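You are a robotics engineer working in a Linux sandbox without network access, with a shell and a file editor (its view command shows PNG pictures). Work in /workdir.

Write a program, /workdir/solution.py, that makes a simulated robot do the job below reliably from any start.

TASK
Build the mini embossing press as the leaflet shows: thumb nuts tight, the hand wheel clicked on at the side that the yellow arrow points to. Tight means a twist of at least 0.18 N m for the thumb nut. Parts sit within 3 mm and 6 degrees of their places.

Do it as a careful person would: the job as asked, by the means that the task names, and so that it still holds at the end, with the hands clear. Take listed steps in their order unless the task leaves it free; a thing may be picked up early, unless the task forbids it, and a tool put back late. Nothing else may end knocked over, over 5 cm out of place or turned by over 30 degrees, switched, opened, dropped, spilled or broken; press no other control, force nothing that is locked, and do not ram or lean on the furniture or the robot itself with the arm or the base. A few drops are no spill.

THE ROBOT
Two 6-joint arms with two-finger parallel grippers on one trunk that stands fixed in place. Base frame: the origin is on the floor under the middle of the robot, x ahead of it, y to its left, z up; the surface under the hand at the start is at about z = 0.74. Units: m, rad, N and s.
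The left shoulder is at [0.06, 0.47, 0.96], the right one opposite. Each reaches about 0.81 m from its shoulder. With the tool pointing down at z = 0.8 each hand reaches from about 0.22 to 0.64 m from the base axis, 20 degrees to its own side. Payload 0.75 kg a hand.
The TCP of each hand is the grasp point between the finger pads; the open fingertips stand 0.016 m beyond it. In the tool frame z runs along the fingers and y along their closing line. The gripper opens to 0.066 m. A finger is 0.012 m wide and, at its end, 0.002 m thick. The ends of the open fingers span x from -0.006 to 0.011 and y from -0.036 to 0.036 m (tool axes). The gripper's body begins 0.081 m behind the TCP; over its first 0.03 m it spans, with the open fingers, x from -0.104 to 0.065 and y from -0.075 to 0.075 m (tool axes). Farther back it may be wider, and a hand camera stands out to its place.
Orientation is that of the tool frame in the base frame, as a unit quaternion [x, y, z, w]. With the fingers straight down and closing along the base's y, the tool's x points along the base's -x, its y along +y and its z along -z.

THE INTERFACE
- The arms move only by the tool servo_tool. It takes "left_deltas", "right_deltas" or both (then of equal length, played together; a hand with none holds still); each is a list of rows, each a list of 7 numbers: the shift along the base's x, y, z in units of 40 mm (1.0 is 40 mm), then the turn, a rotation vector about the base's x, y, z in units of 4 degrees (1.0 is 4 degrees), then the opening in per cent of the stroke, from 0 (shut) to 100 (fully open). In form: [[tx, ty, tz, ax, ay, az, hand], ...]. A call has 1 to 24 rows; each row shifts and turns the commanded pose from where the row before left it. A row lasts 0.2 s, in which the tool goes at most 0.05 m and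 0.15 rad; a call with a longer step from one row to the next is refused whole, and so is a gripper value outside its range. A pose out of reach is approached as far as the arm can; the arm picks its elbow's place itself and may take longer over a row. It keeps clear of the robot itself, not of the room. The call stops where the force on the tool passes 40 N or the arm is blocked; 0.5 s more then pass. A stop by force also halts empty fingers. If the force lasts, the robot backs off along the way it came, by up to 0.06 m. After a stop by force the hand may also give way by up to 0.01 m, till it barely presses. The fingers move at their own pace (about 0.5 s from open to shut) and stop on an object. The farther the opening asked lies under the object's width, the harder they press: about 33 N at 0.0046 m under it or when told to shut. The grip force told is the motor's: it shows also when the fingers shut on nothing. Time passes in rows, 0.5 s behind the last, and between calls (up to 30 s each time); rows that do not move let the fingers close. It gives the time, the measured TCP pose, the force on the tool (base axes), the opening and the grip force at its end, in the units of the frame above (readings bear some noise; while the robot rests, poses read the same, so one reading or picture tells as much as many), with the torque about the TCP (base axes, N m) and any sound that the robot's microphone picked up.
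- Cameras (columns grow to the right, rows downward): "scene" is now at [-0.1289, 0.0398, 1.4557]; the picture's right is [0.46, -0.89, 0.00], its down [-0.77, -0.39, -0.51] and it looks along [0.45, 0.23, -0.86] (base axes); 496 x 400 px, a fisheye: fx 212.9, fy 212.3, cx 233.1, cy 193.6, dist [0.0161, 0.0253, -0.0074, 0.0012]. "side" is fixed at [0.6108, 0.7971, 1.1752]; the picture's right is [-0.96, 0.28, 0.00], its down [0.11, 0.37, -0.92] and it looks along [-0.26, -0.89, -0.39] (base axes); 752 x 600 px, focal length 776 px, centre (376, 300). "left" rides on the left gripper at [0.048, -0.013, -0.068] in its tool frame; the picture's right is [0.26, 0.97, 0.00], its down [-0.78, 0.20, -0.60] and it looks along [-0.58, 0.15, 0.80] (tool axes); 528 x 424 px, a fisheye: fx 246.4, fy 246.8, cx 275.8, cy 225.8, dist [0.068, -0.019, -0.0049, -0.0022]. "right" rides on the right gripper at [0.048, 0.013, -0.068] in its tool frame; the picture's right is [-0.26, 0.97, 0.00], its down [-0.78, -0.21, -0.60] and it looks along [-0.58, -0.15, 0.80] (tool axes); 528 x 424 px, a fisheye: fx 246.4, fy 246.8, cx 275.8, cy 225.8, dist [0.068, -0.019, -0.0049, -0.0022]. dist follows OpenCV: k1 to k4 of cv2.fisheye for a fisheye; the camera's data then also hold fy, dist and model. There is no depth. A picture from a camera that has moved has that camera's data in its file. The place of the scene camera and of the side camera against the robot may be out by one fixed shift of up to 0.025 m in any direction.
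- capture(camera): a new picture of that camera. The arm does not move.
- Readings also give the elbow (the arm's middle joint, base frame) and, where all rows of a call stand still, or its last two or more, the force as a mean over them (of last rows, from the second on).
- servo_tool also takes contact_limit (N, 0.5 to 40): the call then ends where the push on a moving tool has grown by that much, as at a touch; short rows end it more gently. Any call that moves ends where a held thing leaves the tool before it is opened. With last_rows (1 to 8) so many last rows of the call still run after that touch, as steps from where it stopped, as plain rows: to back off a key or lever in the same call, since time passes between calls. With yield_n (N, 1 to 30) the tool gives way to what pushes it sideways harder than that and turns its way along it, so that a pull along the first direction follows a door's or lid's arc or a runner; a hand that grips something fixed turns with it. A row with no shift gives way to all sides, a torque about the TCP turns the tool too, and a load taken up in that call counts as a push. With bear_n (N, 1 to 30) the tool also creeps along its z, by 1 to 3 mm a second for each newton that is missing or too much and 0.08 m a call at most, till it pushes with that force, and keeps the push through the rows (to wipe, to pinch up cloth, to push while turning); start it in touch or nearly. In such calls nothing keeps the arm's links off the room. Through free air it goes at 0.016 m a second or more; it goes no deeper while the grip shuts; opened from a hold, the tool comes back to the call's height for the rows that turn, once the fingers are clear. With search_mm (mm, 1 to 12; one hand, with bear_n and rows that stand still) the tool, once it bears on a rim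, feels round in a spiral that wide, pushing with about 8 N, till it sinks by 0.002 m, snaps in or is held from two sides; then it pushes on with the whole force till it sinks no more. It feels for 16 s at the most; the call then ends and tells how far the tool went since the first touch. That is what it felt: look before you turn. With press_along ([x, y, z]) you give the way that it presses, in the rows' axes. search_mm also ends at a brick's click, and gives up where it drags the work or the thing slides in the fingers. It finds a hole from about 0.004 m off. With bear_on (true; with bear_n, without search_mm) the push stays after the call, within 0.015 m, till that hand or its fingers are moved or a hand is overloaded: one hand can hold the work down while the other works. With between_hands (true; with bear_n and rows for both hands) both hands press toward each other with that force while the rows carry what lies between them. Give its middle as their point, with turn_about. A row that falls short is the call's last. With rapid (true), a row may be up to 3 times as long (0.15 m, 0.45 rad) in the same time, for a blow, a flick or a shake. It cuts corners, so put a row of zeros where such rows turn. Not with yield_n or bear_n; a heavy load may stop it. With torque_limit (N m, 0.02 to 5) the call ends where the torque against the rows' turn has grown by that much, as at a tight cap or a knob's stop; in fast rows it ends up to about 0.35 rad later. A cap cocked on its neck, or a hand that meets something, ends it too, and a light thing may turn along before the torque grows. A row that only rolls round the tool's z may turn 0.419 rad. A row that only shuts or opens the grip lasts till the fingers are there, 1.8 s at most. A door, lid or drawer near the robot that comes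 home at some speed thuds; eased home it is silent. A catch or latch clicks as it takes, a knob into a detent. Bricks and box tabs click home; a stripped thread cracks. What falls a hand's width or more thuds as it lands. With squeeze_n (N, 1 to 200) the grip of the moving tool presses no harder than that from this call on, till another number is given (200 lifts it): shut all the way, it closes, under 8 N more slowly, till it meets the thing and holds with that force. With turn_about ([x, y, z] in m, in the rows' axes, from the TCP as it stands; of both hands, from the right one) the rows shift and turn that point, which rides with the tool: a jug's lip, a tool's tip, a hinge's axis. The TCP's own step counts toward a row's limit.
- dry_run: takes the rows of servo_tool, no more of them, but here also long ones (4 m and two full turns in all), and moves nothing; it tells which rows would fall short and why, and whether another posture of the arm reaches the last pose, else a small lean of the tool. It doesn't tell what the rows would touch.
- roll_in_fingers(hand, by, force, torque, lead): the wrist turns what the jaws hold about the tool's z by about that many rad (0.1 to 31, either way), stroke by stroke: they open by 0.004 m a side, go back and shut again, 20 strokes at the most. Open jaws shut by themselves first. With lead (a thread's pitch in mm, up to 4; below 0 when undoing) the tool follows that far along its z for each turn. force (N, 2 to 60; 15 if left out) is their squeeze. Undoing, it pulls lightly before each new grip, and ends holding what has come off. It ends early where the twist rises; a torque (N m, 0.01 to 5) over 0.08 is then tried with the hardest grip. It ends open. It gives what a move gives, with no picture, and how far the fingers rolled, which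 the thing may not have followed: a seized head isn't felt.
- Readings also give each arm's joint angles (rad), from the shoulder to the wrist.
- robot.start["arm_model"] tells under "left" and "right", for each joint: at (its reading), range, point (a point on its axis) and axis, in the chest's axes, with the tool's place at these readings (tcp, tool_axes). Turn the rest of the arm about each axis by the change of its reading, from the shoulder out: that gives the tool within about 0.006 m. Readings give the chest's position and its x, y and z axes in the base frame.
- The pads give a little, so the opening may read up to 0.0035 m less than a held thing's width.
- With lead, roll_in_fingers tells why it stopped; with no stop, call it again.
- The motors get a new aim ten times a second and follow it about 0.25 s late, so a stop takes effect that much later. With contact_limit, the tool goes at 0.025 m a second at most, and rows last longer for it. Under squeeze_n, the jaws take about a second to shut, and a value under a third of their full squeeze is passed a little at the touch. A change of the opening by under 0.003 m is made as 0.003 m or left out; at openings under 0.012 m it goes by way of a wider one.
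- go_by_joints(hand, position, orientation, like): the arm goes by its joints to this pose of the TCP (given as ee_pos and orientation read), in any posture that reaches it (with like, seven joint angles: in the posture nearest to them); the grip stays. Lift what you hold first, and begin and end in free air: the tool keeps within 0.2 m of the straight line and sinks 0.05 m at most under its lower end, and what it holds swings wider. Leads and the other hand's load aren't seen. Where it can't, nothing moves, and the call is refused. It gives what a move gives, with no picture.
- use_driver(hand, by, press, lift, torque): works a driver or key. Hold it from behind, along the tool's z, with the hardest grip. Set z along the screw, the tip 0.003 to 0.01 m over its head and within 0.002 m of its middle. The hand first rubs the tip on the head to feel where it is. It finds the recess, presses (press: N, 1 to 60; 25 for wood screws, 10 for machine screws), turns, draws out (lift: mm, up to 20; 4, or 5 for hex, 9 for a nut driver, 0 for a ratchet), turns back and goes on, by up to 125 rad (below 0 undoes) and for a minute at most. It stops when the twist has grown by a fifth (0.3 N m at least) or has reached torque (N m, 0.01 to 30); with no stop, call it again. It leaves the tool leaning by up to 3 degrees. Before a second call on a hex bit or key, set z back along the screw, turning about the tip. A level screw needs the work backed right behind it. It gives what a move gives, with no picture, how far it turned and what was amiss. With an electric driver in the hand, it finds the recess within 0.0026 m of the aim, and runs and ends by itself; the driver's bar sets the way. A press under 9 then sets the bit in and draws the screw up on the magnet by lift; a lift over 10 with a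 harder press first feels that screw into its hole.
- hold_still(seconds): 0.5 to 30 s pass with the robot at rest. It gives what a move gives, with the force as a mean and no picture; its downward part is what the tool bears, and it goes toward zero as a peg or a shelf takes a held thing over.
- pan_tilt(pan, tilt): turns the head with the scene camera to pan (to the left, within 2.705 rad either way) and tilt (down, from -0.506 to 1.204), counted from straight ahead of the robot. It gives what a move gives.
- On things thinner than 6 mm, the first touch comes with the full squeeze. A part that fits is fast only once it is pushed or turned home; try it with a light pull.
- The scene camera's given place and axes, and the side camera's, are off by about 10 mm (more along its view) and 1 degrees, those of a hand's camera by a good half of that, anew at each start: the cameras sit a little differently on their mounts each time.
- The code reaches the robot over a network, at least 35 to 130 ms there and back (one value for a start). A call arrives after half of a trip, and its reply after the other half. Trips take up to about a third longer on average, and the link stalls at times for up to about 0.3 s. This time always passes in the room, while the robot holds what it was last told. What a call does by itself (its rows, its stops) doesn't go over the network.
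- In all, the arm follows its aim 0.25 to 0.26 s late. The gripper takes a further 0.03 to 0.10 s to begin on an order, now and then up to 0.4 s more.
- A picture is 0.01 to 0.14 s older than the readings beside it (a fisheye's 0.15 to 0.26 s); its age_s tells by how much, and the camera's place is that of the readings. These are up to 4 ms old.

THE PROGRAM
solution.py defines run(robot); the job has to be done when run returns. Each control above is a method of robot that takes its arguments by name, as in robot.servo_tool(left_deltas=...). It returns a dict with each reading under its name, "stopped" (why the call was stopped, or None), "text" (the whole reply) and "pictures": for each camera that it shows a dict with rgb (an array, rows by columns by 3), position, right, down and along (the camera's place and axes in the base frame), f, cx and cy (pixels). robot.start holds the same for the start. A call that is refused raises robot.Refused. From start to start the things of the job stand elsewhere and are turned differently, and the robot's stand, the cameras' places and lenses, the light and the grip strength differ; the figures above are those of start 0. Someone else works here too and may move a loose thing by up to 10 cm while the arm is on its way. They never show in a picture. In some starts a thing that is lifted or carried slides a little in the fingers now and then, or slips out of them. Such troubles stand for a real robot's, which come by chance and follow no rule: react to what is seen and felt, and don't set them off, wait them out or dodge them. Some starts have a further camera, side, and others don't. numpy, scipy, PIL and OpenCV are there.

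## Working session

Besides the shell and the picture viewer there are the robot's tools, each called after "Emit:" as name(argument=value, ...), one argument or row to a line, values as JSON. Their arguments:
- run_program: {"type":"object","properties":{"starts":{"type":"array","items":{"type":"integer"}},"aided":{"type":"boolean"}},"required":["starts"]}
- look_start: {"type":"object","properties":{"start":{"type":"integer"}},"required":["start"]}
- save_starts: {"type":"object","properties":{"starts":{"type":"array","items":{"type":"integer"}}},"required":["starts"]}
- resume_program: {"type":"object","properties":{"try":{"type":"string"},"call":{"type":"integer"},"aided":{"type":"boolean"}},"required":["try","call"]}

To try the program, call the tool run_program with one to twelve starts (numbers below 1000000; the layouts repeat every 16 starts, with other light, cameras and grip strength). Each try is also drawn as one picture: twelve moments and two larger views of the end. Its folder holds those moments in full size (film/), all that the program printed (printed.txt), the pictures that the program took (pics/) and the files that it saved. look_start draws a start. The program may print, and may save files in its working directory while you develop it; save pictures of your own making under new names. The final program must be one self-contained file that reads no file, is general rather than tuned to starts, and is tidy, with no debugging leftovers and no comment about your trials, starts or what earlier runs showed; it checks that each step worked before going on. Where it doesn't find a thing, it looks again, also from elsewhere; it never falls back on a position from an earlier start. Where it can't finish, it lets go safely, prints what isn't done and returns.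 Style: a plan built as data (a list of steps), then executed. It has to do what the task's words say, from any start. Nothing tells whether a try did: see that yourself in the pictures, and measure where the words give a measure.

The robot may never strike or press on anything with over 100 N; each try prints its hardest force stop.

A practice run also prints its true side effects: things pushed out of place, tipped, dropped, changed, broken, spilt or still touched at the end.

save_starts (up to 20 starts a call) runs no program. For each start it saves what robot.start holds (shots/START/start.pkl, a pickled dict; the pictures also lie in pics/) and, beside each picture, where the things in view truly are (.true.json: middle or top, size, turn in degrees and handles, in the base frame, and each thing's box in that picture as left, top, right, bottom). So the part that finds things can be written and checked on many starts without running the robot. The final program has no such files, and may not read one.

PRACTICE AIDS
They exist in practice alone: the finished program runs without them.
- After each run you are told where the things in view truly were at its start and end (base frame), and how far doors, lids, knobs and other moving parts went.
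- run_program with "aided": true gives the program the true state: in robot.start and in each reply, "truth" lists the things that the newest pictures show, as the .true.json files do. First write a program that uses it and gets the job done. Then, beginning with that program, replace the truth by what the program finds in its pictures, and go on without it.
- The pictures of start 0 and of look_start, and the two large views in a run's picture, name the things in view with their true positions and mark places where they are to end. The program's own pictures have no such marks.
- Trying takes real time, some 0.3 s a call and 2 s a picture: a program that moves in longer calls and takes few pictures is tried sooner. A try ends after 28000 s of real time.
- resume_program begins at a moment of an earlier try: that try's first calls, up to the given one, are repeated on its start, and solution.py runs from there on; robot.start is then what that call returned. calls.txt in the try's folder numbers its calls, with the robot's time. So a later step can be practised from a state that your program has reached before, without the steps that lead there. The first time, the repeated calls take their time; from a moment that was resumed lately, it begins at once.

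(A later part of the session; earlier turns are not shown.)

```bash
cd /workdir; cat src/g_cell.py src/h_survey.py
```

```text
# ---------------------------------------------------------------- moving and looking

class Trouble(Exception):
    """Something did not go as it should."""


ROOM = 18 * MM
LIFTS = [np.array([0, shoulder, elbow, 0, pitch, 0]) for shoulder, elbow, pitch in
         ((0, 0, 0), (-0.15, 0, 0.15), (-0.4, 0.3, 0.1), (-0.3, 0, 0.3), (-0.7, 0.5, 0.2))]


class Lookouts:
    """The poses, well above everything on the table, from which one hand may take a picture."""

    def __init__(self, hand, view):
        self.hand, self.view = hand, view
        self.tools = hand.leaning(*np.meshgrid(
            np.arange(0.25, 0.63, 0.04), hand.side * np.arange(-0.14, 0.57, 0.04), (0.925, 0.975),
            np.arange(0, 360, 30) * DEG, np.array([0, 15, 30, 42]) * DEG)).reshape(-1, 4, 4)
        self.update(np.inf)

    def update(self, farthest):
        """Keep those that the arm reaches as now calibrated, and map the part of the picture between the fingers."""
        hand, view = self.hand, self.view
        q = hand.solve(self.tools)
        usable = (hand.comfort(q) > 0.1) & (self.tools[:, 0, 3] < farthest)
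        self.q, self.cameras = q[usable], self.tools[usable] @ hand.eye()
        fingers = Solids.joined([finger.solids(4 * MM) for finger in hand.gripper(np.eye(4), OPEN)[:2]])
        free = np.zeros(view.valid.shape, np.uint8)
        for pixels in np.array_split(np.argwhere(view.valid), 30):
            ends = apply(hand.eye(), view.rays(pixels[:, ::-1]))
            free[tuple(pixels.T)] = fingers.hit(hand.eye()[:3, 3], ends) > 1
        self.margin = cv2.distanceTransform(free, cv2.DIST_L2, 5) / view.focal[0]

    def sight(self, point):
        """For each lookout: how far off a point is, and by what angle it is clear of fingers and frame."""
        local = np.einsum("ki,kij->kj", point - self.cameras[:, :3, 3], self.cameras[:, :3, :3])
        return np.linalg.norm(local, axis=-1), self.margin[self.view.cell(self.view.pixels(local))]

    def ranked(self, body, hiders, bonus=1):
        """The numbers of good lookouts for a body, best first."""
        distance, margin = self.sight(body.middle())
        merit = np.clip(margin / (0.1 + body.shape.reach / distance), 0, 1) * bonus / distance
        shortlist, points = np.argsort(-merit)[:800:4], body.hull()[::4]
        shown = [(hiders.hit(self.cameras[k, :3, 3], points) > 1).mean() for k in shortlist]
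        return shortlist[np.argsort(-merit[shortlist] * shown)]

    def varied(self, centre, radius, farthest, count, taken):
        """Postures that all show a ball, as unlike each other and those already taken as can be."""
        distance, margin = self.sight(centre)
        spare = np.minimum(margin - radius / distance, 2 * (farthest - distance))
        q = self.q[spare >= min(0, np.sort(spare)[-8 * count])]
        scale, chosen = np.array([2, 1.5, 1.5, 1.5, 1.5, 0.6]), []
        for _ in range(count):
            others = np.array(taken + chosen or [q.mean(0)])
            chosen.append(q[np.linalg.norm((q[:, None] - others) * scale, axis=2).min(1).argmax()])
        return chosen


class Cell:
    """The robot, and what it knows of the things before it."""

    def __init__(self, robot):
        self.robot = robot
        self.hands = [Hand(robot.start, name) for name in HANDS]
        self.lookouts = {hand: Lookouts(hand, View(robot.start["pictures"][hand.name])) for hand in self.hands}
        self.furniture = Body("furniture", np.eye(4))
        self.things, self.mishaps = [], []
        self.heard = ""

    def other(self, hand):
        return self.hands[hand is self.hands[0]]

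    def command(self, tool, **arguments):
        reply = getattr(self.robot, tool)(**arguments)
        self.heard += reply.get("heard") or ""
        for hand in self.hands:
            hand.read(reply)
            hand.carry()
        return reply

    def play(self, rows, still=1, **options):
        """Send each hand its rows, and some still ones after them. A stop raises Trouble."""
        count = max(map(len, rows.values())) + still
        deltas = {hand.name + "_deltas": own + [[0] * 6 + own[-1][6:]] * (count - len(own))
                  for hand, own in rows.items()}
        for first in range(0, count, 24):
            try:
                reply = self.command("servo_tool", **{name: own[first:first + 24] for name, own in deltas.items()}, **options)
                stop = reply["stopped"]
            except self.robot.Refused as refusal:
                stop = refusal
            if stop:
                for hand in rows:
                    hand.forget_aim()
                raise Trouble(stop)

    def lead(self, hand, path, still=1):
        """Lead an arm along a path of joint angles."""
        if not np.isfinite(path).all():
            raise Trouble("out of reach")
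        self.play({hand: hand.rows(path)}, still)

    def follow(self, hand, path, still=1):
        """The same for a free arm, which has no strain in it wherever it ends."""
        self.lead(hand, path, still)
        hand.want = hand.q

    def slide(self, hand, T, speed=0.012):
        self.follow(hand, hand.line(hand.T, T, speed))

    def set_fingers(self, hand, opening, squeeze=200):
        hand.opening = opening
        self.play({hand: hand.rows_to(hand.aim)}, squeeze_n=squeeze)

    def relax(self, hand, opening, squeeze=200):
        """Take the strain off the arm, and set the fingers."""
        rows = hand.easing()
        hand.opening = opening
        self.play({hand: rows + hand.rows_to(hand.aim)}, squeeze_n=squeeze)

    def obstacles(self, hand=None, but=()):
        """Everything that stands about, with the other arm if a hand is given."""
        arm = self.other(hand).bodies() if hand else []
        return Bulk([body for body in [self.furniture] + self.things + arm if body not in but])

    def route(self, hand, goal):
        """A path to a posture that keeps clear of everything, or None."""
        load = [Body(hand.load.kind, hand.grasp)] if hand.load else []
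        world = self.obstacles(hand, [hand.load])
        gripper, forearm = Bulk(hand.gripper(np.eye(4), max(hand.gap, hand.opening)) + load), \
            Bulk([Body("forearm", np.eye(4))])

        def room(q):
            return min(world.clearance(gripper, hand.tool(q), ROOM), world.clearance(forearm, hand.forearm(q), ROOM))

        ends = [(hand.tool(q)[:3, 3], room(q)) for q in (hand.q, goal)]

        def clear(q):
            place = hand.tool(q)[:3, 3]
            wanted = min(ROOM, *(gap - 2 * MM + 0.15 * np.linalg.norm((place - end)[:2]) for end, gap in ends))
            return room(q) >= wanted and (hand.comfort(q) > min(0, hand.comfort(hand.q)) - 0.1)

        @functools.lru_cache(None)
        def passable(a, b):
            return all(clear(q) for q in hand.swing(np.array(a), np.array(b), 0.015, 0.1))

        def exits(q):
            T = hand.tool(q)
            firsts = [q] + [hand.solve(U) for U in (shifted(T, 0.05 * Z), shifted(T, 0.09 * Z), backed(T, 0.06))]
            return [[q, first, first + up] for first in firsts if np.isfinite(first).all() for up in LIFTS]

        def length(marks):
            legs = np.linalg.norm(np.diff(marks, axis=0), axis=1)
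            return legs.sum() + 0.1 * np.count_nonzero(legs)

        for marks in sorted((out + back[::-1] for out in exits(hand.q) for back in exits(goal)), key=length):
            legs = [(a, b) for a, b in zip(marks, marks[1:]) if (a != b).any()]
            if all(passable(tuple(a), tuple(b)) for a, b in sorted(legs, key=lambda leg: length(leg))):
                return [q for a, b in legs for q in hand.swing(a, b)] or [goal]
        return None

    def travel(self, hand, goal):
        """Go to a posture, after sending the other arm home if it is in the way."""
        if not np.isfinite(goal).all():
            raise Trouble("out of reach")
        arm = Bulk(hand.gripper(hand.tool(goal), OPEN) + [Body("forearm", hand.forearm(goal))])
        crowded = arm.clearance(Bulk(self.other(hand).bodies()), np.eye(4), 2 * ROOM) < 2 * ROOM
        path = None if crowded else self.route(hand, goal)
        if path is None:
            self.park(self.other(hand))
            path = self.route(hand, goal)
        if path is None:
            raise Trouble("no clear way for the " + hand.name + " arm")
        self.follow(hand, path, 2)

    def park(self, hand, insist=True):
        """Send an arm home, after the other one if that is free and bars the way."""
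        home = hand.solve(hand.leaning(0.33, 0.38 * hand.side, 1.0, -0.4 * hand.side, 0))
        if np.abs(hand.q - home).max() > 0.1:
            path = self.route(hand, home)
            if path is None and insist and not self.other(hand).load:
                self.park(self.other(hand), False)
                path = self.route(hand, home)
            if path is None:
                raise Trouble("no clear way home for the " + hand.name + " arm")
            self.follow(hand, path, 0)

    def snap(self, hand):
        view = View(self.robot.capture(camera=hand.name)["pictures"][hand.name], hand)
        hand.reread(view.q)
        view.gap, view.beside = hand.gap, [body.solids() for body in self.other(hand).bodies()[:3]]
        self.mask_fingers(view, 1 * MM)
        return view

    def mask_fingers(self, view, margin):
        view.hiders = view.beside + [finger.solids(margin)
                                     for finger in view.arm.gripper(view.arm.tool(view.q), view.gap)[:2]]

    def tour(self, hand, postures):
        """Take a picture in each of these postures, nearest first."""
        views, postures = [], list(postures)
        while postures:
            goal = postures.pop(int(np.abs(np.array(postures) - hand.q).max(1).argmin()))
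            try:
                self.travel(hand, goal)
            except Trouble:
                continue
            views.append(self.snap(hand))
        return views

    def inspect(self, body):
        """A picture of a body from each hand that can get near enough."""
        hiders = self.obstacles(but=[body] + body.riders).solids
        views = []
        for hand, lookouts in self.lookouts.items():
            best = lookouts.ranked(body, hiders)[0]
            if np.linalg.norm(lookouts.cameras[best, :3, 3] - body.middle()) < 0.4:
                hand.opening = OPEN
                views += self.tour(hand, [lookouts.q[best]])
        return views
# ---------------------------------------------------------------- the first survey

TABLE_LOW, TABLE_HIGH = np.array([0.2, -0.62]), np.array([0.72, 0.62])
LEVEL = np.diag(1 / np.array([0.05, 0.05, 1e-5, 1e-5, 1e-5, 0.2]) ** 2)


def levelled(T, z):
    return pose([*T[:2, 3], z], about(2, np.arctan2(T[1, 0], T[0, 0])))


class Survey(Cell):
    """Finds the things on the table, and with them how the arms and their cameras truly stand."""

    def glimpse_base(self):
        """Where the head camera roughly sees the base."""
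        for pan in (0, 0.35, -0.35):
            self.command("pan_tilt", pan=pan, tilt=0.9)
            view = View(self.robot.capture(camera="scene")["pictures"]["scene"])
            for guess in guesses_at("base", [view], TABLE_LOW, TABLE_HIGH, [], 1):
                return guess.T[:3, 3]
        raise Trouble("the base is not in sight")

    def balance(self, views, place):
        """Take each camera's colours against the grey of the board round the base."""
        points = ground(place - 0.17, place + 0.17, BOARD_TOP).reshape(-1, 3)
        for hand in self.hands:
            own = [view for view in views if view.arm is hand]
            rgb = np.concatenate([view.smooth()[view.cell(view.project(points[view.sees(points)]))] for view in own])
            hand.grey = np.median(rgb[(np.abs(tones(rgb, USUAL_GREY)) < [0.25, 0.15, 0.6]).all(1)], 0)
            for view in own:
                view.sort_colours(hand.grey)

    def adjust(self, views, bodies, reaches):
        """Fit arms, views and bodies together. The first body stays level at its height."""
        for reach in reaches:
            for body in bodies:
                body.loosen(10 * MM, 0.2)
            bodies[0].info = LEVEL
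            sightings = fit(views, bodies, self.hands + views + bodies, [reach], self.things)
            for view in views:
                self.mask_fingers(view, 1 * MM)
        return sightings

    def calibrate(self, place):
        """Look at the base from many sides until both arms' errors are known. Returns the pictures."""
        views, sights = [], {}
        for _ in range(3):
            for hand in self.hands:
                if sum(view.arm is hand for view in sights) < 4:
                    self.park(self.other(hand))
                    taken = [view.q for view in views if view.arm is hand]
                    views += self.tour(hand, self.lookouts[hand].varied(place + 0.02 * Z, 0.12, 0.33, 7, taken))
            self.balance(views, place)
            for view in views:
                self.mask_fingers(view, 5 * MM)
                if view not in sights:
                    for seen in find("base", 1, [view], [(place - 0.17, place + 0.17, BOARD_TOP)], []):
                        sights[view] = seen.T
        if any(sum(view.arm is hand for view in sights) < 2 for hand in self.hands):
            raise Trouble("a hand camera does not find the base")
        poses = list(sights.values())
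        base = Body("base", levelled(min(poses, key=lambda T: sum(apart(T, U)[0] for U in poses)), BOARD_TOP + 16 * MM))
        self.things = [base]
        for view, T in sights.items():
            T = min(T, T @ pose(R=about(2, np.pi)), key=lambda U: apart(U, base.T)[1])
            view.T = base.T @ inv(T) @ view.T
        for shift, turn in ((20 * MM, 5 * DEG), (3 * MM, 1 * DEG), (0.2 * MM, 0.05 * DEG)):
            for view in sights:
                view.info = sigmas(shift, turn)
            self.adjust(list(sights), [base], [4])
        for view in views:
            view.T = view.arm.camera(view.q)
        self.adjust(views, [base], [8, 5, 3, 2])
        self.things = [right_way_round(base, views, [])]
        return views

    def cover(self, low, high, views, wanted):
        """More pictures, until every spot of an area has been in about that many from near by."""
        points = ground(low, high, BOARD_TOP + 0.02)[::10, ::10].reshape(-1, 3)

        def worth(distance):
            return np.clip((0.42 - distance) / 0.14, 0, 1)

        lack = np.full(len(points), float(wanted))
        for view in views:
            lack -= view.sees(points) * worth(np.linalg.norm(points - view.T[:3, 3], axis=1))
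        offers, chosen = {}, {hand: [] for hand in self.hands}
        for hand, lookouts in self.lookouts.items():
            offers[hand] = np.array([worth(distance) * (margin > 0.08)
                                     for distance, margin in map(lookouts.sight, points)], np.float32).T
        for _ in range(14):
            gains = {hand: offer @ np.maximum(lack, 0) ** 2 for hand, offer in offers.items()}
            hand = max(gains, key=lambda hand: gains[hand].max())
            if gains[hand].max() < 0.05 * len(points):
                break
            best, cameras = gains[hand].argmax(), self.lookouts[hand].cameras[:, :3, 3]
            chosen[hand].append(self.lookouts[hand].q[best])
            lack = lack - offers[hand][best]
            offers[hand][np.linalg.norm(cameras - cameras[best], axis=1) < 0.07] = 0
        return [view for hand, postures in chosen.items() for view in self.tour(hand, postures)]

    def known(self, kind):
        return [thing for thing in self.things if thing.kind == kind]

    def loose(self, *kinds):
        return [thing for thing in self.things
                if thing.kind in (kinds or KIT) and thing.kind != "leaflet" and not thing.carrier]

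    def besides(self, *bodies):
        """The things that may hide others."""
        return [thing for thing in self.things if thing.kind != "board" and thing not in bodies]

    def lacking(self):
        return {kind: count - len(self.known(kind)) for kind, count in KIT.items() if len(self.known(kind)) < count}

    def find_lacking(self, views, further=()):
        """Search the board, the table round it and any further areas for the things that are not known."""
        corners = self.known("board")[0].hull()[:, :2]
        areas = [(corners.min(0) - 0.015, corners.max(0) + 0.015, BOARD_TOP),
                 (self.low - [0, 0.06], self.high + 0.06, BOARD_TOP), *further]
        beyond = [(self.low + [0.3, 0], self.high + [0.3, 0], BOARD_TOP)]
        for kind, count in self.lacking().items():
            self.things += find(kind, count, views, beyond if kind == "leaflet" else areas, self.besides())

    def find_board(self, views):
        for board in find("board", 1, views, [(self.low - 0.05, self.high + 0.05, BOARD_TOP)], self.things):
            board.T = levelled(board.T, BOARD_TOP)
            board.T = board.T @ pose(R=about(2, np.pi * (board.T[0, 0] < 0)))
            self.things.insert(0, board)
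            self.adjust(views, self.things, [6, 4, 2])
            self.things.append(Body("cradles", board.T))
            self.things[-1].ride(board)

    def survey(self, step):
        """Calibrate the arms and find all the parts."""
        for hand in self.hands:
            self.park(hand)
        place = self.glimpse_base()
        for lookouts in self.lookouts.values():
            lookouts.update(place[0] + 0.07)
        views = self.calibrate(place)
        self.base = self.things[0]
        place = self.base.T[:3, 3]
        for lookouts in self.lookouts.values():
            lookouts.update(place[0] + 0.07)
        self.low, self.high = place[:2] - [0.24, 0.43], place[:2] + [0.19, 0.43]
        for wanted in (2.5, 4, 5.5):
            views += self.cover(self.low, self.high, views, wanted)
            if not self.known("board"):
                self.find_board(views)
            if self.known("board"):
                self.find_lacking(views)
                self.adjust(views, [thing for thing in self.things if not thing.carrier], [4, 3, 2, 2])
            if not self.lacking():
                break
        if not self.known("board"):
            raise Trouble("the board is not in sight")
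        for lookouts in self.lookouts.values():
            lookouts.update(place[0] + 0.1)

    def find_press(self, views):
        """Find the press again, with all that it carries, wherever it has got to."""
        base, others = self.base, self.besides(self.base, *self.base.riders)
        before = base.T
        guesses = [levelled(guess.T @ pose(R=about(2, turn)), before[2, 3]) for turn in (0, np.pi)
                   for guess in guesses_at("base", views, before[:2, 3] - 0.2, before[:2, 3] + 0.2, others, 12)]
        best, least = before, 0
        for T in [before] + [T for T in guesses if apart(T, before)[1] < 1.2]:
            base.put(T)
            quality = confirm(base.loosen(20 * MM, [0.02, 0.02, 0.3]), views, others)
            if quality > least:
                best, least = base.T, quality
            if quality > CLEARLY_SEEN:
                break
        base.put(best if least > SEEN else before)

    def review(self, part, views, quality):
        """Where a part matches its pictures only so-so, try whether it lies some other way. Returns its match."""
        if quality < CLEARLY_SEEN:
            level = (part.hull()[:, 2] - part.shape.girth).min()
            better, rival = best_of(all_postures(part, level), views, self.besides(part))
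            note("  review", part.kind, round(quality, 2), round(better, 2))
            if better > max(quality + 0.1, CLEARLY_SEEN):
                part.put(GRIPS[part.kind].nearest(rival.T, part.T))
                return better
        return quality

    def take_stock(self, seats=()):
        """Look over the table again, and find afresh whatever is no longer where it was.
        A part that has gone may also have fallen into one of these seats, or on the press."""
        views = self.cover(self.low, self.high, [], 3)
        self.find_press(views)
        for part in self.loose():
            others = self.besides(part)
            quality = confirm(part.loosen(4 * MM, 0.15), views, others)
            if self.review(part, views, quality) < SURE or not plausible(part, others):
                self.things.remove(part)
            else:
                part.put(right_way_round(part, views, others).T)
        note("  lacking", self.lacking())
        for wanted in (4.5, 6, 7.5):
            for kind, place in seats:
                part = Body(kind, self.base.T @ place).loosen(3 * MM, 0.05)
                if kind in self.lacking() and confirm(part, views, self.besides()) > SURE and plausible(part, self.things):
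                    self.things.append(part)
            middle, top = self.base.T[:2, 3], self.base.T[2, 3]
            self.find_lacking(views, [(middle - 0.11, middle + 0.11, top + height * MM) for height in (0, 36, 90)])
            note("  lacking", self.lacking(), len(views))
            if set(self.lacking()) <= {"leaflet"}:
                break
            views += self.cover(self.low - 0.04, self.high + 0.04, views, wanted)
```

```bash
cd /workdir; cat src/i_grips.py src/j_handle.py
```

```text
# ---------------------------------------------------------------- ways to hold the parts

PAD_MIDDLE = 3.5 * MM


def turns(axis, count, flip=None):
    """Poses turned evenly about an axis, and each of them also turned over about `flip`."""
    poses = [pose(R=R) for R in about(axis, np.arange(count) * 2 * np.pi / count)]
    return np.array(poses + [T @ pose(R=about(flip, np.pi)) for T in poses if flip is not None])


class Grips:
    """The ways to pinch one kind of part. Each site gives the point between the pads, the axis
    along which they close, the width there, how far beyond the TCP that point is held (all in mm)
    and a cost. The fingers may come from all round that axis."""

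    def __init__(self, symmetries, *sites, middle=PAD_MIDDLE):
        self.symmetries = symmetries
        rows = []
        for centre, across, width, depth, cost in sites:
            first = X if across is Z else Z
            for side, turn in itertools.product(SIDES, np.arange(0, 360, 6) * DEG):
                ahead = rot(across * turn) @ first
                R = np.c_[cross(side * across, ahead), side * across, ahead]
                rows.append((pose(np.array(centre) * MM - R @ [middle, 0, depth * MM], R), width * MM, cost))
        self.tools, self.widths, self.costs = (np.array(column) for column in zip(*rows))

    def nearest(self, T, like):
        """Of the poses in which the part looks as it does at T, the one nearest to `like`."""
        twins = T @ self.symmetries
        return twins[np.einsum("sij,ij->s", twins[:, :3, :3], like[:3, :3]).argmax()]


GRIPS = dict(
    base=Grips(turns(2, 2), ((49, 0, 10), X, 40, 9, 0), ((65, 0, 10), Y, 8, 9, 1.5)),
    frame=Grips(turns(2, 2), ((19, 0, 62), Y, 18.2, 8, 0), ((21, 0, 69), Y, 18.2, 10, 0.1),
                ((21.7, 0, 73), X, 30.5, 11, 0.8), *(((21.7, y, 45), X, 30.5, 11, 0.8) for y in (-2, 2))),
    bed=Grips(turns(2, 2), ((0, 0, 25), Y, 52, 8, 0), ((12, 0, 26), Y, 52, 9, 0.1), ((20, 0, 28), Y, 52, 10, 0.2),
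              ((0, 0, 28), X, 58, 10, 0.3), ((0, 10, 29), X, 58, 10, 0.4), ((0, 17, 29), X, 58, 10, 0.5),
              ((0, 0, 18), Z, 35.7, 8, 0.3)),
    block=Grips(turns(2, 2, 1), ((0, 0, 2), Y, 23.9, 10, 0), ((0, 0, 0), Y, 23.9, 11, 0.05),
                ((0, 0, 0), Z, 24.5, 11, 0.1), ((0, 10.5, 2), X, 20.6, 10, 0.4)),
    rubber=Grips(turns(1, 36, 2), *(((0, y, 0), X, 32, 11, cost) for y, cost in ((0, 0), (12, 0.15), (22, 0.4)))),
    steel=Grips(turns(1, 36), ((0, -1, 0), X, 32, 10.5, 0)),
    bridge=Grips(turns(2, 2), ((0, 0, 20), X, 13.2, 10, 0), ((0, 0, 21), Y, 29.8, 10, 0.1)),
    nut=Grips(turns(2, 18), ((0, 0, 0), X, 25.6, 12, 0), middle=2.5 * MM),
    ball=Grips(turns(2, 36), ((0, 0, 1), X, 32, 13, 0), ((0, 0, 3), X, 32, 15, 0.5)),
    wheel=Grips(turns(1, 24), ((0, -18, 0), X, 53.4, 9, 0), ((0, -18, 18), Y, 19.9, 9, 0.2)),
)
RESTS = dict(POSTURES, frame=POSTURES["frame"][:2], bed=POSTURES["bed"][:2], bridge=POSTURES["bridge"][:1],
             wheel=POSTURES["wheel"][1:])
ROLLERS = ("rubber", "steel")
PLAYS = np.array([8, 5.5, 3.5]) * MM
BACK_OFF = 45 * MM
REST_LIFT = 25 * MM * Z
HOP_COST = 0.8
GRIPPER_CORNERS = np.array([(-1, 0, 16), (9.5, 0, 16), (-114, 0, -95), (62, 0, -72)]) * MM


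class Spot:
    """One pose of a part, where it comes from or goes to by `lift`, with the cost of every way to
    hold it there: by hand, symmetry and grip. Clearances are checked only when a way is wanted.
    With `twist` the fingers come askew by that angle, and turn the part on the table as they close.
    With `anyhow` they take it like a ball, whichever of its edges they meet.
    Ways like those that have ended in a mishap cost more."""

    def __init__(self, cell, part, T, lift=REST_LIFT, twist=0, anyhow=False):
        self.cell, self.part, self.T, self.lift, self.anyhow = cell, part, T, lift, anyhow
        self.grips = GRIPS["ball" if anyhow else part.kind]
        self.stance = pose(T[:3, 3]) if anyhow else nudged(T, np.r_[0 * Z, twist * Z])
        self.openings, self.world = {}, None
        every = self.tools()
        self.cost = np.full((2,) + every.shape[:2], np.inf)
        lowest = (every[..., 2, :3] @ GRIPPER_CORNERS.T).min(-1) + every[..., 2, 3] \
            - np.abs(every[..., 2, 1]) * self.grips.widths / 2
        above = (every[..., 2, 2] < -0.2) & (lowest > min(BOARD_TOP, apply(T, part.shape.hull)[:, 2].min()) + MM)
        tools = every[above]
        lifted = tools + pose(lift) - np.eye(4)
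        for cost, hand in zip(self.cost, cell.hands):
            comfort = np.minimum(hand.comfort(hand.solve(tools)), hand.comfort(hand.solve(lifted)))
            strain = np.exp(-np.maximum(comfort, 0) / 0.12) + 0.3 * np.arccos(-tools[:, 2, 2].clip(-1, 1)) ** 2
            cost[above] = np.where(comfort > 0.03, strain, np.inf)
        self.charge(self.grips.costs / 2 + 2 * abs(twist) + sum(
            (np.abs(every - tool)[..., :3, :] < [0.4, 0.4, 0.4, 0.02]).all((-1, -2)) for tool in cell.mishaps))

    def tools(self):
        """The tool's pose for every symmetry and grip."""
        return self.stance @ self.grips.symmetries[:, None] @ self.grips.tools

    def tool(self, way):
        return self.stance @ self.grips.symmetries[way[1]] @ self.grips.tools[way[2]]

    def charge(self, extra):
        """Add to the cost of each way."""
        self.cost += extra
        self.least = self.cost.min(1)
        return self

    def room(self, hand, tool, width):
        """The clearance of the gripper as it comes and goes, and the opening that gives most of it.
        From a part that lies on the table, it gives the press a wide berth."""
        if self.world is None:
            others = [body for body in [self.cell.furniture] + self.cell.things
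                      if body is not self.part and not (body.kind == "cradles" and self.part.kind in ROLLERS)]
            press = self.cell.base.riders if self.lift is REST_LIFT else ()
            self.world = Bulk(others, press), Bulk(others + [Body(self.part.kind, self.T)], press)

        def along(world, opening, way):
            gripper, gap = hand.bulk(opening), PLAYS[0]
            for share in (0, 0.15, 0.35, 0.6, 1):
                gap = gap if gap <= 0 else min(gap, world.clearance(gripper, shifted(tool, way * share), gap))
            return gap

        best, widest = 0, None
        carrying = along(self.world[0], width, self.lift)
        for play in PLAYS:
            opening = min(width + 2 * play, OPEN)
            gap = best < min(play, carrying) and along(self.world[1], opening, -tool[:3, 2] * BACK_OFF)
            if gap > best:
                best, widest = gap, opening
        return min(best, carrying), widest

    def way(self, h, g):
        """The cheapest way with this hand and grip that has room, if any has."""
        while True:
            way = h, self.cost[h, :, g].argmin(), g
            if np.isinf(self.cost[way]) or way in self.openings:
                return way
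            gap, self.openings[way] = self.room(self.cell.hands[h], self.tool(way), self.grips.widths[g])
            self.cost[way] += (2.5 * MM / max(gap, 1.2 * MM)) ** 2 - 0.1 - min(gap / MM - 1.2, 0) if gap > 0 else np.inf
            self.least[h, g] = self.cost[h, :, g].min()
            if np.isfinite(self.cost[way]):
                return way


class Hop:
    """One hand takes a part at one spot and puts it down at another. `take` and `leave`
    are the tool's poses in the part's frame there, which differ by a symmetry at most."""

    def __init__(self, source, target, h, g):
        self.source, self.target = source, target
        self.hand, self.width = source.cell.hands[h], source.grips.widths[g]
        ways = [(spot, spot.way(h, g)) for spot in (source, target)]
        self.cost = sum(spot.cost[way] for spot, way in ways)
        self.take, self.leave = (inv(spot.T) @ spot.tool(way) for spot, way in ways)
        self.take_opening, self.leave_opening = (spot.openings.get(way) for spot, way in ways)


def cheapest_chain(stages, budget):
    """Cheap hops through one spot of each stage, and their cost; none if that exceeds the budget."""
    best, patience = None, 30
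    for _ in range(1500):
        tables = [np.array([spot.least.ravel() for spot in stage]) for stage in stages]
        holding = [tables[0]]
        for table in tables[1:-1]:
            holding.append(table + (table + holding[-1].min(0)).min(1, keepdims=True) + HOP_COST)
        total = tables[-1] + holding[-1].min(0)
        if not patience or total.min() > budget - 0.02:
            break
        chain, to = [], total.min(1).argmin()
        for n in range(len(stages) - 2, -1, -1):
            since, way = np.unravel_index((holding[n] + tables[n + 1][to]).argmin(), holding[n].shape)
            chain.insert(0, Hop(stages[n][since], stages[n + 1][to], *divmod(way, tables[0].shape[1] // 2)))
            to = since
        cost = sum(hop.cost + HOP_COST for hop in chain) - HOP_COST
        if cost < budget:
            best, budget = chain, cost
        patience -= cost < budget + 1.5
    return best, budget


def free_places(cell, part, kept_free=(), cramped=False):
    """Places on the board where the part can be set down to be taken afresh.
    With `cramped` they are closer together, and it counts for more that both hands reach them."""
    board, = cell.known("board")
    reach = np.linalg.norm((part.shape.hull - part.shape.middle)[:, :2], axis=1).max()
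    places = apply(board.T, ground([-0.15 + reach, -0.32 + reach], [0.15 - reach, 0.32 - reach], 0)[::2, ::2].reshape(-1, 3))
    others = [thing for thing in [*cell.things, *kept_free] if thing not in (board, part)]
    free = cKDTree(np.concatenate([thing.hull() for thing in others])[:, :2]).query(places[:, :2])[0] - reach
    for thing in others:
        free[thing.solids().contain(places + 5 * MM * Z)] = -reach
    far = np.max([np.linalg.norm(places - hand.shoulder, axis=1) for hand in cell.hands], 0)
    least, weight, spacing, count = (-0.2 * reach, 0.5, 0.04, 14) if cramped else (12 * MM, 0.15, 0.07, 12 if reach < 0.02 else 7)
    merit, chosen = np.where(free > (28 * MM if kept_free else least), np.minimum(free, 0.04) - weight * far, -np.inf), []
    while len(chosen) < count and np.isfinite(merit.max()):
        chosen.append(places[merit.argmax()])
        merit[np.linalg.norm(places - chosen[-1], axis=1) < spacing] = -np.inf
    return chosen


def resting_spots(cell, part, kept_free=(), cramped=False):
    others = Bulk(cell.besides(part))
    poses = [lying(part.kind, R, place)
             for place in free_places(cell, part, kept_free, cramped) for R in rotations_of(part.kind, RESTS)]
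    return [Spot(cell, part, T) for T in poses if others.clearance(Bulk([Body(part.kind, T)]), np.eye(4), ROOM) > 7 * MM]


def lift_for(cell, part):
    """How a part comes free: from within the press it must rise above the studs."""
    points = apply(inv(cell.base.T), part.hull())
    if (np.abs(points.mean(0)[:2]) < PLATE).all():
        return Z * max(STUD_TOP * MM - points[:, 2].min(), REST_LIFT[2])
    return REST_LIFT


def plan_hops(cell, targets):
    """How best to bring a part to one of these spots: straight there, or by way of one or two rests,
    cramped ones if need be. A block that no good grip reaches is first brought nearer anyhow."""
    best, cost = None, 14.0
    ends, rests = {}, functools.lru_cache(None)(lambda part, cramped: resting_spots(cell, part, (), cramped))
    for spot in targets:
        ends.setdefault(spot.part, []).append(spot)
    for (stops, cramped), part in itertools.product(((0, False), (1, False), (2, False), (1, True), (2, True)), ends):
        if cost > stops * (HOP_COST + 0.4) + 0.6 + 5 * cramped:
            stages = [rests(part, False) + (rests(part, True) if cramped else []) for _ in range(stops)]
            if all(stages):
                twists = np.arange(-24, 25, 12) * DEG if part.kind == "bridge" else [0]
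                sources = [Spot(cell, part, part.T, lift_for(cell, part), twist) for twist in twists]
                chain, cost = cheapest_chain([sources, *stages, ends[part]], cost)
                best = chain or best
    for part in ends:
        if part.kind == "block" and cost > 4 and np.linalg.norm(part.T[:2, 3] - cell.known("board")[0].T[:2, 3], np.inf) > 0.14:
            nearer = [Spot(cell, part, lying("block", part.T[:3, :3], place), anyhow=True) for place in free_places(cell, part)]
            chain, extra = cheapest_chain([[Spot(cell, part, part.T, anyhow=True)], nearer], cost - 2.5)
            best, cost = chain or best, extra + 2.5
    return best, cost
# ---------------------------------------------------------------- taking and setting down

HOVER = 14 * MM
ROUGH = np.r_[1.3 * MM, 1.3 * MM, 1.3 * MM, 1.5 * DEG, 1.5 * DEG, 1.5 * DEG]


def ring(size):
    """No nudge at all, then level nudges all round of this size and of twice this size."""
    return [np.zeros(6)] + [np.r_[about(2, turn) @ X * radius, 0 * Z] for radius in (size, 2 * size) for turn in range(6)]


class Handler(Survey):
    """Takes parts up and sets them down."""

    def miss(self, hand, goal, point):
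        """The shift at a point, and the turn, that would take the tool to the goal."""
        motion = goal @ inv(hand.T)
        return np.r_[apply(motion, point) - point, rotvec(motion[:3, :3])]

    def bring(self, hand, goal, point=None, tolerance=ROUGH, tries=3):
        """Move the tool straight to a pose near by, and trim it by the readings."""
        point = goal[:3, 3] if point is None else point
        if (np.abs(self.miss(hand, goal, point)) > 3 * ROUGH).any():
            self.slide(hand, goal)
        for _ in range(tries):
            miss = self.miss(hand, goal, point)
            note("   trim", miss[:3] / MM, miss[3:] / DEG)
            if (np.abs(miss) <= tolerance).all():
                break
            step = hand.trim(miss, point - hand.T[:3, 3], tolerance)
            self.follow(hand, [hand.want + step * share for share in eased(1)], 2)

    def lean(self, hand, goal, speed, still=2):
        """Lead the tool straight to a pose that it may not get to, keeping count of the strain."""
        self.lead(hand, hand.line(hand.tool(hand.want), goal, speed), still)

    def locate(self, views, thing, nudges):
        """Fit a thing to new pictures, starting afresh from each nudge in turn until it matches them well.
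        Returns that match."""
        before, best, least = thing.T, thing.T, SEEN
        for nudge in nudges:
            thing.put(nudged(before, nudge))
            quality = match(fit(views, [thing] + thing.riders, [thing], (14, 9, 5, 3, 2), self.things))
            if quality > least:
                best, least = thing.T, quality
            if quality > CLEARLY_SEEN:
                break
        note("  locate", thing.kind, round(least, 2), round(quality, 2), between(before, best)[:3] / MM, between(before, best)[3:] / DEG, nudge.any())
        thing.put(best)
        if least == SEEN:
            raise Trouble("the " + thing.kind + " is not where it should be")
        return least

    def locate_resting(self, views, thing, doubt):
        thing.loosen([doubt, doubt, 2 * MM], np.array([0.7, 0.7, 4]) * MM / thing.shape.reach)
        self.review(thing, views, self.locate(views, thing, ring(1.5 * doubt)))

    def check_load(self, hand):
        """See how the part lies between the fingers."""
        part, anyhow = hand.load, hand.hop.source.anyhow
        if abs(hand.gap - hand.hop.width + 1.5 * MM) > (13 if anyhow else 5) * MM:
            raise Trouble("the " + part.kind + " is not properly in the hand")
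        if anyhow:
            return
        view = self.snap(hand)
        hand.loosen_load(3 * MM, 6 * DEG)
        slips = [pose(X * x + Z * z, about(1, turn * DEG)) for turn in (0, 10, -10, 22, -22)
                 for x, z in np.array([(0, 0), (0, 5), (5, 0), (-5, 0)]) * MM]
        self.locate([view], part, [between(part.T, hand.T @ slip @ hand.grasp) for slip in slips])
        hand.grasp = inv(hand.T) @ part.T

    def pinch(self, hop):
        """Close the fingers on a part, correcting the way to it by pictures."""
        hand, part = hop.hand, hop.source.part
        self.park(self.other(hand))
        hand.opening = hop.take_opening
        self.travel(hand, hand.solve(backed(part.T @ hop.take, BACK_OFF)))
        planned = part.T
        for back, doubt in ((32 * MM, 4 * MM), (0, 1.5 * MM)):
            self.locate_resting([self.snap(hand)], part, doubt)
            if np.greater(apart(planned, part.T), (8 * MM, 10 * DEG)).any():
                raise Trouble("the " + part.kind + " has been moved")
            self.bring(hand, backed(part.T @ hop.take, back))
        self.set_fingers(hand, 0)
        note("  gap", round(hand.gap / MM, 1), round(hop.width / MM, 1))
        hand.want = hand.q

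    def take(self, hop):
        hand = hop.hand
        self.mishaps.append(hop.source.T @ hop.take)
        self.pinch(hop)
        hand.load, hand.hop, hand.way_out = hop.source.part, hop, None
        hand.grasp = hand.meant = inv(hop.leave)
        self.slide(hand, shifted(hand.T, hop.source.lift + 8 * MM * Z))
        self.check_load(hand)
        self.mishaps.pop()

    def let_go(self, hand, opening):
        """Take the strain off the arm, open the fingers and draw them back."""
        hand.load = None
        self.relax(hand, opening)
        hand.want = hand.q
        self.slide(hand, backed(hand.T, BACK_OFF))

    def set_down(self, hop):
        hand, part, spot = hop.hand, hop.source.part, hop.target
        self.travel(hand, hand.solve(shifted(spot.T, spot.lift) @ inv(hand.grasp)))
        self.check_load(hand)
        self.bring(hand, shifted(spot.T, 4 * MM * Z) @ inv(hand.grasp))
        self.lean(hand, shifted(spot.T, -2 * MM * Z) @ inv(hand.grasp), 3 * MM)
        self.let_go(hand, hop.leave_opening)
        if spot.anyhow:
            self.things.remove(part)
            return self.take_stock()
        part.T = spot.T
        self.locate_resting([self.snap(hand)], part, 4 * MM)

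    def carry_back(self, hand):
        """Take a held part back to where it came from, unless it sticks in the press."""
        if hand.way_out is not None:
            inside = hand.T
            self.lean(hand, shifted(inside, hand.way_out * (hand.way_out @ (hand.clear_at - inside[:3, 3]))), 4 * MM)
            if hand.way_out @ (hand.clear_at - hand.T[:3, 3]) > HOVER - 2 * MM:
                return self.lean(hand, inside, 4 * MM)
        origin = hand.hop.source.T @ hand.hop.take
        self.travel(hand, hand.solve(shifted(origin, hand.hop.source.lift)))
        self.slide(hand, shifted(origin, 3 * MM * Z), 4 * MM)

    def put_back(self, hand):
        """Free a hand after a mishap, and get it clear of the things about it."""
        self.play({hand: hand.easing()}, 0)
        part, gripping = hand.load, hand.gap > max(hand.opening + 2 * MM, 5 * MM)
        if part and gripping:
            with contextlib.suppress(Trouble):
                self.carry_back(hand)
            return self.let_go(hand, hand.hop.take_opening)
        if part:
            part.T = hand.hop.source.T
        if part or self.obstacles().clearance(Bulk(hand.bodies()[:3]), np.eye(4), ROOM) < ROOM:
            self.let_go(hand, min(hand.gap + 12 * MM, OPEN) if gripping else hand.opening)
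```

```bash
cd /workdir; cat src/k_fit.py
```

```text
# ---------------------------------------------------------------- fitting parts into the press

SKIM = 2.5 * MM
SETTLED, SEATED = 1.1 * MM, 4 * MM


class Fitter(Handler):
    """Lines a held part up with its seat, with both hand cameras, and slides it home."""

    def seat(self, step, height=0.0):
        """The pose of a step's part, this far out from its seat."""
        return self.base.T @ pose(np.array(step.place) * MM + step.out * height)

    def outward(self, step):
        return self.base.T[:3, :3] @ step.out

    def tool_for(self, hand, step, height):
        grasp = hand.grasp
        if step.action == "screw_on":
            grasp = pose(grasp[:3, 3], turn_to(grasp[:3, 2], -Z) @ grasp[:3, :3])
        return self.seat(step, height) @ inv(grasp)

    def offset(self, part, step):
        """How far a part is from its seat: shift and turn, in the press's axes."""
        return between(inv(self.base.T) @ self.seat(step), inv(self.base.T) @ part.T)

    def height(self, part, step):
        return self.offset(part, step)[:3] @ step.out

    def on_guides(self, step):
        """The part that is on its way into a step's seat already, if there is one, taken the right way round."""
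        for part in self.loose(step.kind):
            T = GRIPS[part.kind].nearest(part.T, self.seat(step))
            shift, turn = np.split(self.offset(Body(part.kind, T), step), 2)
            if np.linalg.norm(cross(shift, step.out)) < 4 * MM and -4 * MM < shift @ step.out < (step.travel + 2) * MM \
                    and np.linalg.norm(turn) < 0.3:
                part.T = T
                return part
        return None

    def post_observer(self, hand, part, tools):
        """Bring the other hand's camera to where it sees a part, clear of this hand at these tool poses."""
        other, lookouts = self.other(hand), self.lookouts[self.other(hand)]
        swept = Bulk([body for T in tools for body in hand.gripper(T, OPEN)]
                     + [Body("forearm", hand.forearm(q)) for q in map(hand.solve, tools) if np.isfinite(q).all()])
        hiders = Solids.joined([body.solids() for body in hand.gripper(tools[0], hand.gap) + self.base.riders])
        sights = unit(part.middle() - lookouts.cameras[:, :3, 3])
        across = np.linalg.norm(cross(sights, unit(part.middle() - (tools[0] @ hand.eye())[:3, 3])), axis=1)
        press_in_view = np.clip(0.3 + lookouts.sight(self.base.T[:3, 3])[1] / 0.3, 0, 1)
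        for k in lookouts.ranked(part, hiders, across * press_in_view):
            q = lookouts.q[k]
            arm = Bulk(other.gripper(other.tool(q), OPEN) + [Body("forearm", other.forearm(q))])
            if swept.clearance(arm, np.eye(4), 0.03) >= 0.03:
                other.opening = OPEN
                path = self.route(other, q)
                if path:
                    self.follow(other, path, 2)
                    note("  observer", round(across[k], 2))
                    return other
        self.park(other)
        return None

    def measure(self, hand, part, observer, reaches=(6, 4, 3, 2)):
        """Fit the press and a part to the hands' pictures, as the working hand has them.
        If they match badly, the press may have been pushed: start afresh from places round about."""
        views = [self.snap(arm) for arm in (hand, observer) if arm]
        views[-1].info = sigmas(2 * MM, 0.5 * DEG)
        press = [self.base] + [rider for rider in self.base.riders if rider is not part]
        free, outcomes = [self.base, part] + views[1:], []
        before = [thing.T for thing in free]
        for nudge in ring(4 * MM):
            self.base.put(nudged(before[0], nudge))
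            self.base.loosen(2 * MM, 0.7 * DEG)
            part.T = nudged(before[1], nudge * (not hand.load))
            if hand.load:
                hand.loosen_load(1.5 * MM, 2 * DEG)
            else:
                part.loosen(1.5 * MM, 2 * DEG)
            for view in views[1:]:
                view.T = before[2]
            sightings = fit(views, press + [part], free, reaches, self.things)
            matches = match([seen for seen in sightings if seen.body is not part]), match(sightings, part)
            outcomes.append((min(matches), self.base.T, part.T))
            if min(matches) > SURE:
                break
        quality, *poses = max(outcomes, key=lambda outcome: outcome[0])
        for thing, T in zip(free, poses):
            thing.put(T)
        note("  measure", len(outcomes), round(quality, 2), np.array(matches), between(before[1], part.T)[:3] / MM, between(before[1], part.T)[3:] / DEG, between(before[0], self.base.T)[:3] / MM)
        if hand.load:
            hand.grasp = inv(hand.T) @ part.T
        if quality < SEEN:
            raise Trouble("the " + part.kind + " is not where it should be on the press")

    def astray(self, part, step):
        """By what share of the play the part's leading points would miss their guides."""
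        tips = np.array(step.tips) * MM
        miss = apply(inv(self.seat(step)) @ part.T, tips) - tips
        return np.linalg.norm(miss - np.outer(miss @ step.out, step.out), axis=1).max() / (step.play * MM)

    def swoops(self, hand, goal, lift):
        """Swoop down to a pose again and again, each time making up for the last miss. Yields their number."""
        for attempt in range(8):
            self.lead(hand, hand.swoop(shifted(goal, lift), goal), 2)
            strain, hand.want = hand.want - hand.q, hand.q
            yield attempt
            if attempt > 1 and apart(hand.T, goal)[0] > 10 * MM:
                raise Trouble("the arm is held back")
            hand.want = hand.q + np.clip(strain, -0.02, 0.02) * (0.35 if attempt else 0)

    def line_up(self, hand, step, aside):
        """Come to just over the mouth, so that by the readings the part will go in."""
        skim = step.travel * MM + SKIM
        for attempt in self.swoops(hand, shifted(self.tool_for(hand, step, skim), aside), self.outward(step) * 9 * MM):
            miss = self.astray(Body(step.kind, shifted(hand.load.T, -aside)), step)
            note("   swoop", round(miss, 2), self.offset(hand.load, step)[:3] / MM, self.offset(hand.load, step)[3:] / DEG)
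            if miss < 0.55 + 0.1 * attempt and abs(self.height(hand.load, step) - skim) < 2 * MM:
                break

    def advance(self, hand, step, height, speed):
        """Lead the part to this height over its seat. Tells how far it has stayed short of that."""
        self.lean(hand, self.tool_for(hand, step, height), speed)
        note("  advance", round(height / MM, 1), self.offset(hand.load, step)[:3] / MM, self.offset(hand.load, step)[3:] / DEG)
        return self.height(hand.load, step) - height

    def dip(self, hand, step, height):
        """Go straight on towards this height, with a light push."""
        out = self.outward(step)
        path = hand.line(hand.tool(hand.want), shifted(hand.tool(hand.want), out * (height - self.height(hand.load, step))), 2.5 * MM)
        self.lead(hand, path + hand.ramp(path[-1], path[-1] + hand.give(path[-1], -2 * out)), 2)
        note("   dip", self.offset(hand.load, step)[:3] / MM, self.offset(hand.load, step)[3:] / DEG)

    def wiggle(self, hand, step, height, size):
        """Bear on the part towards this height and work it to and fro, all round."""
        goal, out = self.tool_for(hand, step, height), self.outward(step)
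        petals = [rot(out * turn) @ self.base.T[:3, 0] * size * np.sin(3 * turn) for turn in np.linspace(0, np.pi, 19)]
        self.lead(hand, hand.line(hand.tool(hand.want), goal, 4 * MM) + [hand.solve(shifted(goal, v)) for v in petals], 2)
        note("   wiggle", self.offset(hand.load, step)[:3] / MM, self.offset(hand.load, step)[3:] / DEG)

    def work_down(self, hand, step, observer, end, tries):
        """Lead a part along its guides, wiggling it where it catches. Tells whether it has got there."""
        catches = 0
        while self.height(hand.load, step) > end + 3 * MM:
            start = self.height(hand.load, step)
            stride = 6 * MM if start > (step.travel - step.ledge - 4) * MM else 14 * MM
            if self.advance(hand, step, max(start - stride, end), 4 * MM) > 3 * MM:
                caught = self.height(hand.load, step)
                self.wiggle(hand, step, max(caught - 6 * MM, end - 2 * MM), (3 + catches % 3) * MM)
                if self.height(hand.load, step) > max(caught - 2.5 * MM, end + 3 * MM):
                    catches += 1
                    self.advance(hand, step, caught + 2 * MM, 4 * MM)
                    self.measure(hand, hand.load, observer)
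                    if catches == tries:
                        return False
        return True

    def enter(self, hand, step, observer):
        """Peck at the mouth, each time a little elsewhere, until the part is on its guides; then lead it in."""
        mouth, out = step.travel * MM, self.outward(step)
        for attempt in range(14):
            aside = rot(out * 2.4 * attempt) @ self.base.T[:3, 0] * step.play * MM * 0.5 * np.sqrt(attempt)
            self.line_up(hand, step, aside)
            self.dip(hand, step, mouth - 3.5 * MM)
            if self.height(hand.load, step) < mouth - 2 * MM:
                self.measure(hand, hand.load, observer)
                note("  entered", attempt, self.offset(hand.load, step)[:3] / MM, self.offset(hand.load, step)[3:] / DEG)
                if self.height(hand.load, step) < mouth - 2 * MM and self.work_down(hand, step, observer, step.drop * MM, 6):
                    return
            self.advance(hand, step, mouth + 6 * MM, 4 * MM)
            self.measure(hand, hand.load, observer)
        raise Trouble("the " + step.kind + " does not go in")

    def hover(self, hand, step, watched=True):
        """Bring the held part before its seat, and measure it there. Returns the hand that looks on, if any."""
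        part, mouth = hand.load, step.travel * MM
        self.travel(hand, hand.solve(self.tool_for(hand, step, mouth + HOVER)))
        hand.way_out, hand.clear_at = self.outward(step), hand.T[:3, 3]
        self.check_load(hand)
        tools = [self.tool_for(hand, step, height) for height in (mouth + HOVER, 0)]
        tools.append(backed(tools[-1], BACK_OFF))
        observer = self.post_observer(hand, Body(step.kind, self.seat(step, mouth)), tools) if watched else None
        self.measure(hand, part, observer, (12, 8, 5, 3, 2))
        self.bring(hand, self.tool_for(hand, step, mouth + 7 * MM), tries=1)
        self.measure(hand, part, observer)
        return observer

    def check_seat(self, hand, part, step, observer):
        """See that a part which has been let go sits where it belongs."""
        part.T = self.seat(step)
        self.measure(hand, part, observer, (10, 6, 4, 3, 2))
        note("  seated", self.offset(part, step)[:3] / MM, self.offset(part, step)[3:] / DEG)
        if np.linalg.norm(self.offset(part, step)[:3]) > SEATED:
            raise Trouble("the " + part.kind + " is not seated")

    def mount(self, part, step):
        """From now on, count a part as belonging to the press."""
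        part.T = self.seat(step)
        part.ride(self.base)

    def settle(self, hop, step, observer):
        """A block may land on the rubber roller's collar: let it go, and shove it off with one finger."""
        hand, part = hop.hand, hop.source.part
        hand.load = None
        self.relax(hand, hop.leave_opening)
        for again, depth in enumerate(np.array([2, 3, 3.5]) * MM):
            goal, way = self.tool_for(hand, step, step.drop * MM), self.base.T[:3, :3] @ step.shove
            if again:
                self.bring(hand, goal)
            for shift in (-depth * Z, way * ((hop.leave_opening - hop.width) / 2 + 7 * MM) - depth * Z, 0 * Z):
                self.lean(hand, shifted(goal, shift), 3 * MM)
                note("   shove", between(goal, hand.T)[:3] @ self.base.T[:3, :3] / MM)
            self.let_go(hand, hop.leave_opening)
            self.check_seat(hand, part, step, observer)
            if self.height(part, step) < SETTLED:
                break

    def slide_home(self, hop, step):
        hand, part = hop.hand, hop.source.part
        observer = self.hover(hand, step)
        self.enter(hand, step, observer)
        goal = self.tool_for(hand, step, step.drop * MM)
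        for stroke in step.strokes:
            self.lean(hand, shifted(goal, self.base.T[:3, :3] @ stroke * MM), 3 * MM, 0)
            note("   stroke", self.offset(hand.load, step)[:3] / MM, self.offset(hand.load, step)[3:] / DEG)
        if step.shove:
            self.settle(hop, step, observer)
        else:
            self.let_go(hand, hop.leave_opening)
            self.check_seat(hand, part, step, observer)
        self.mount(part, step)
```

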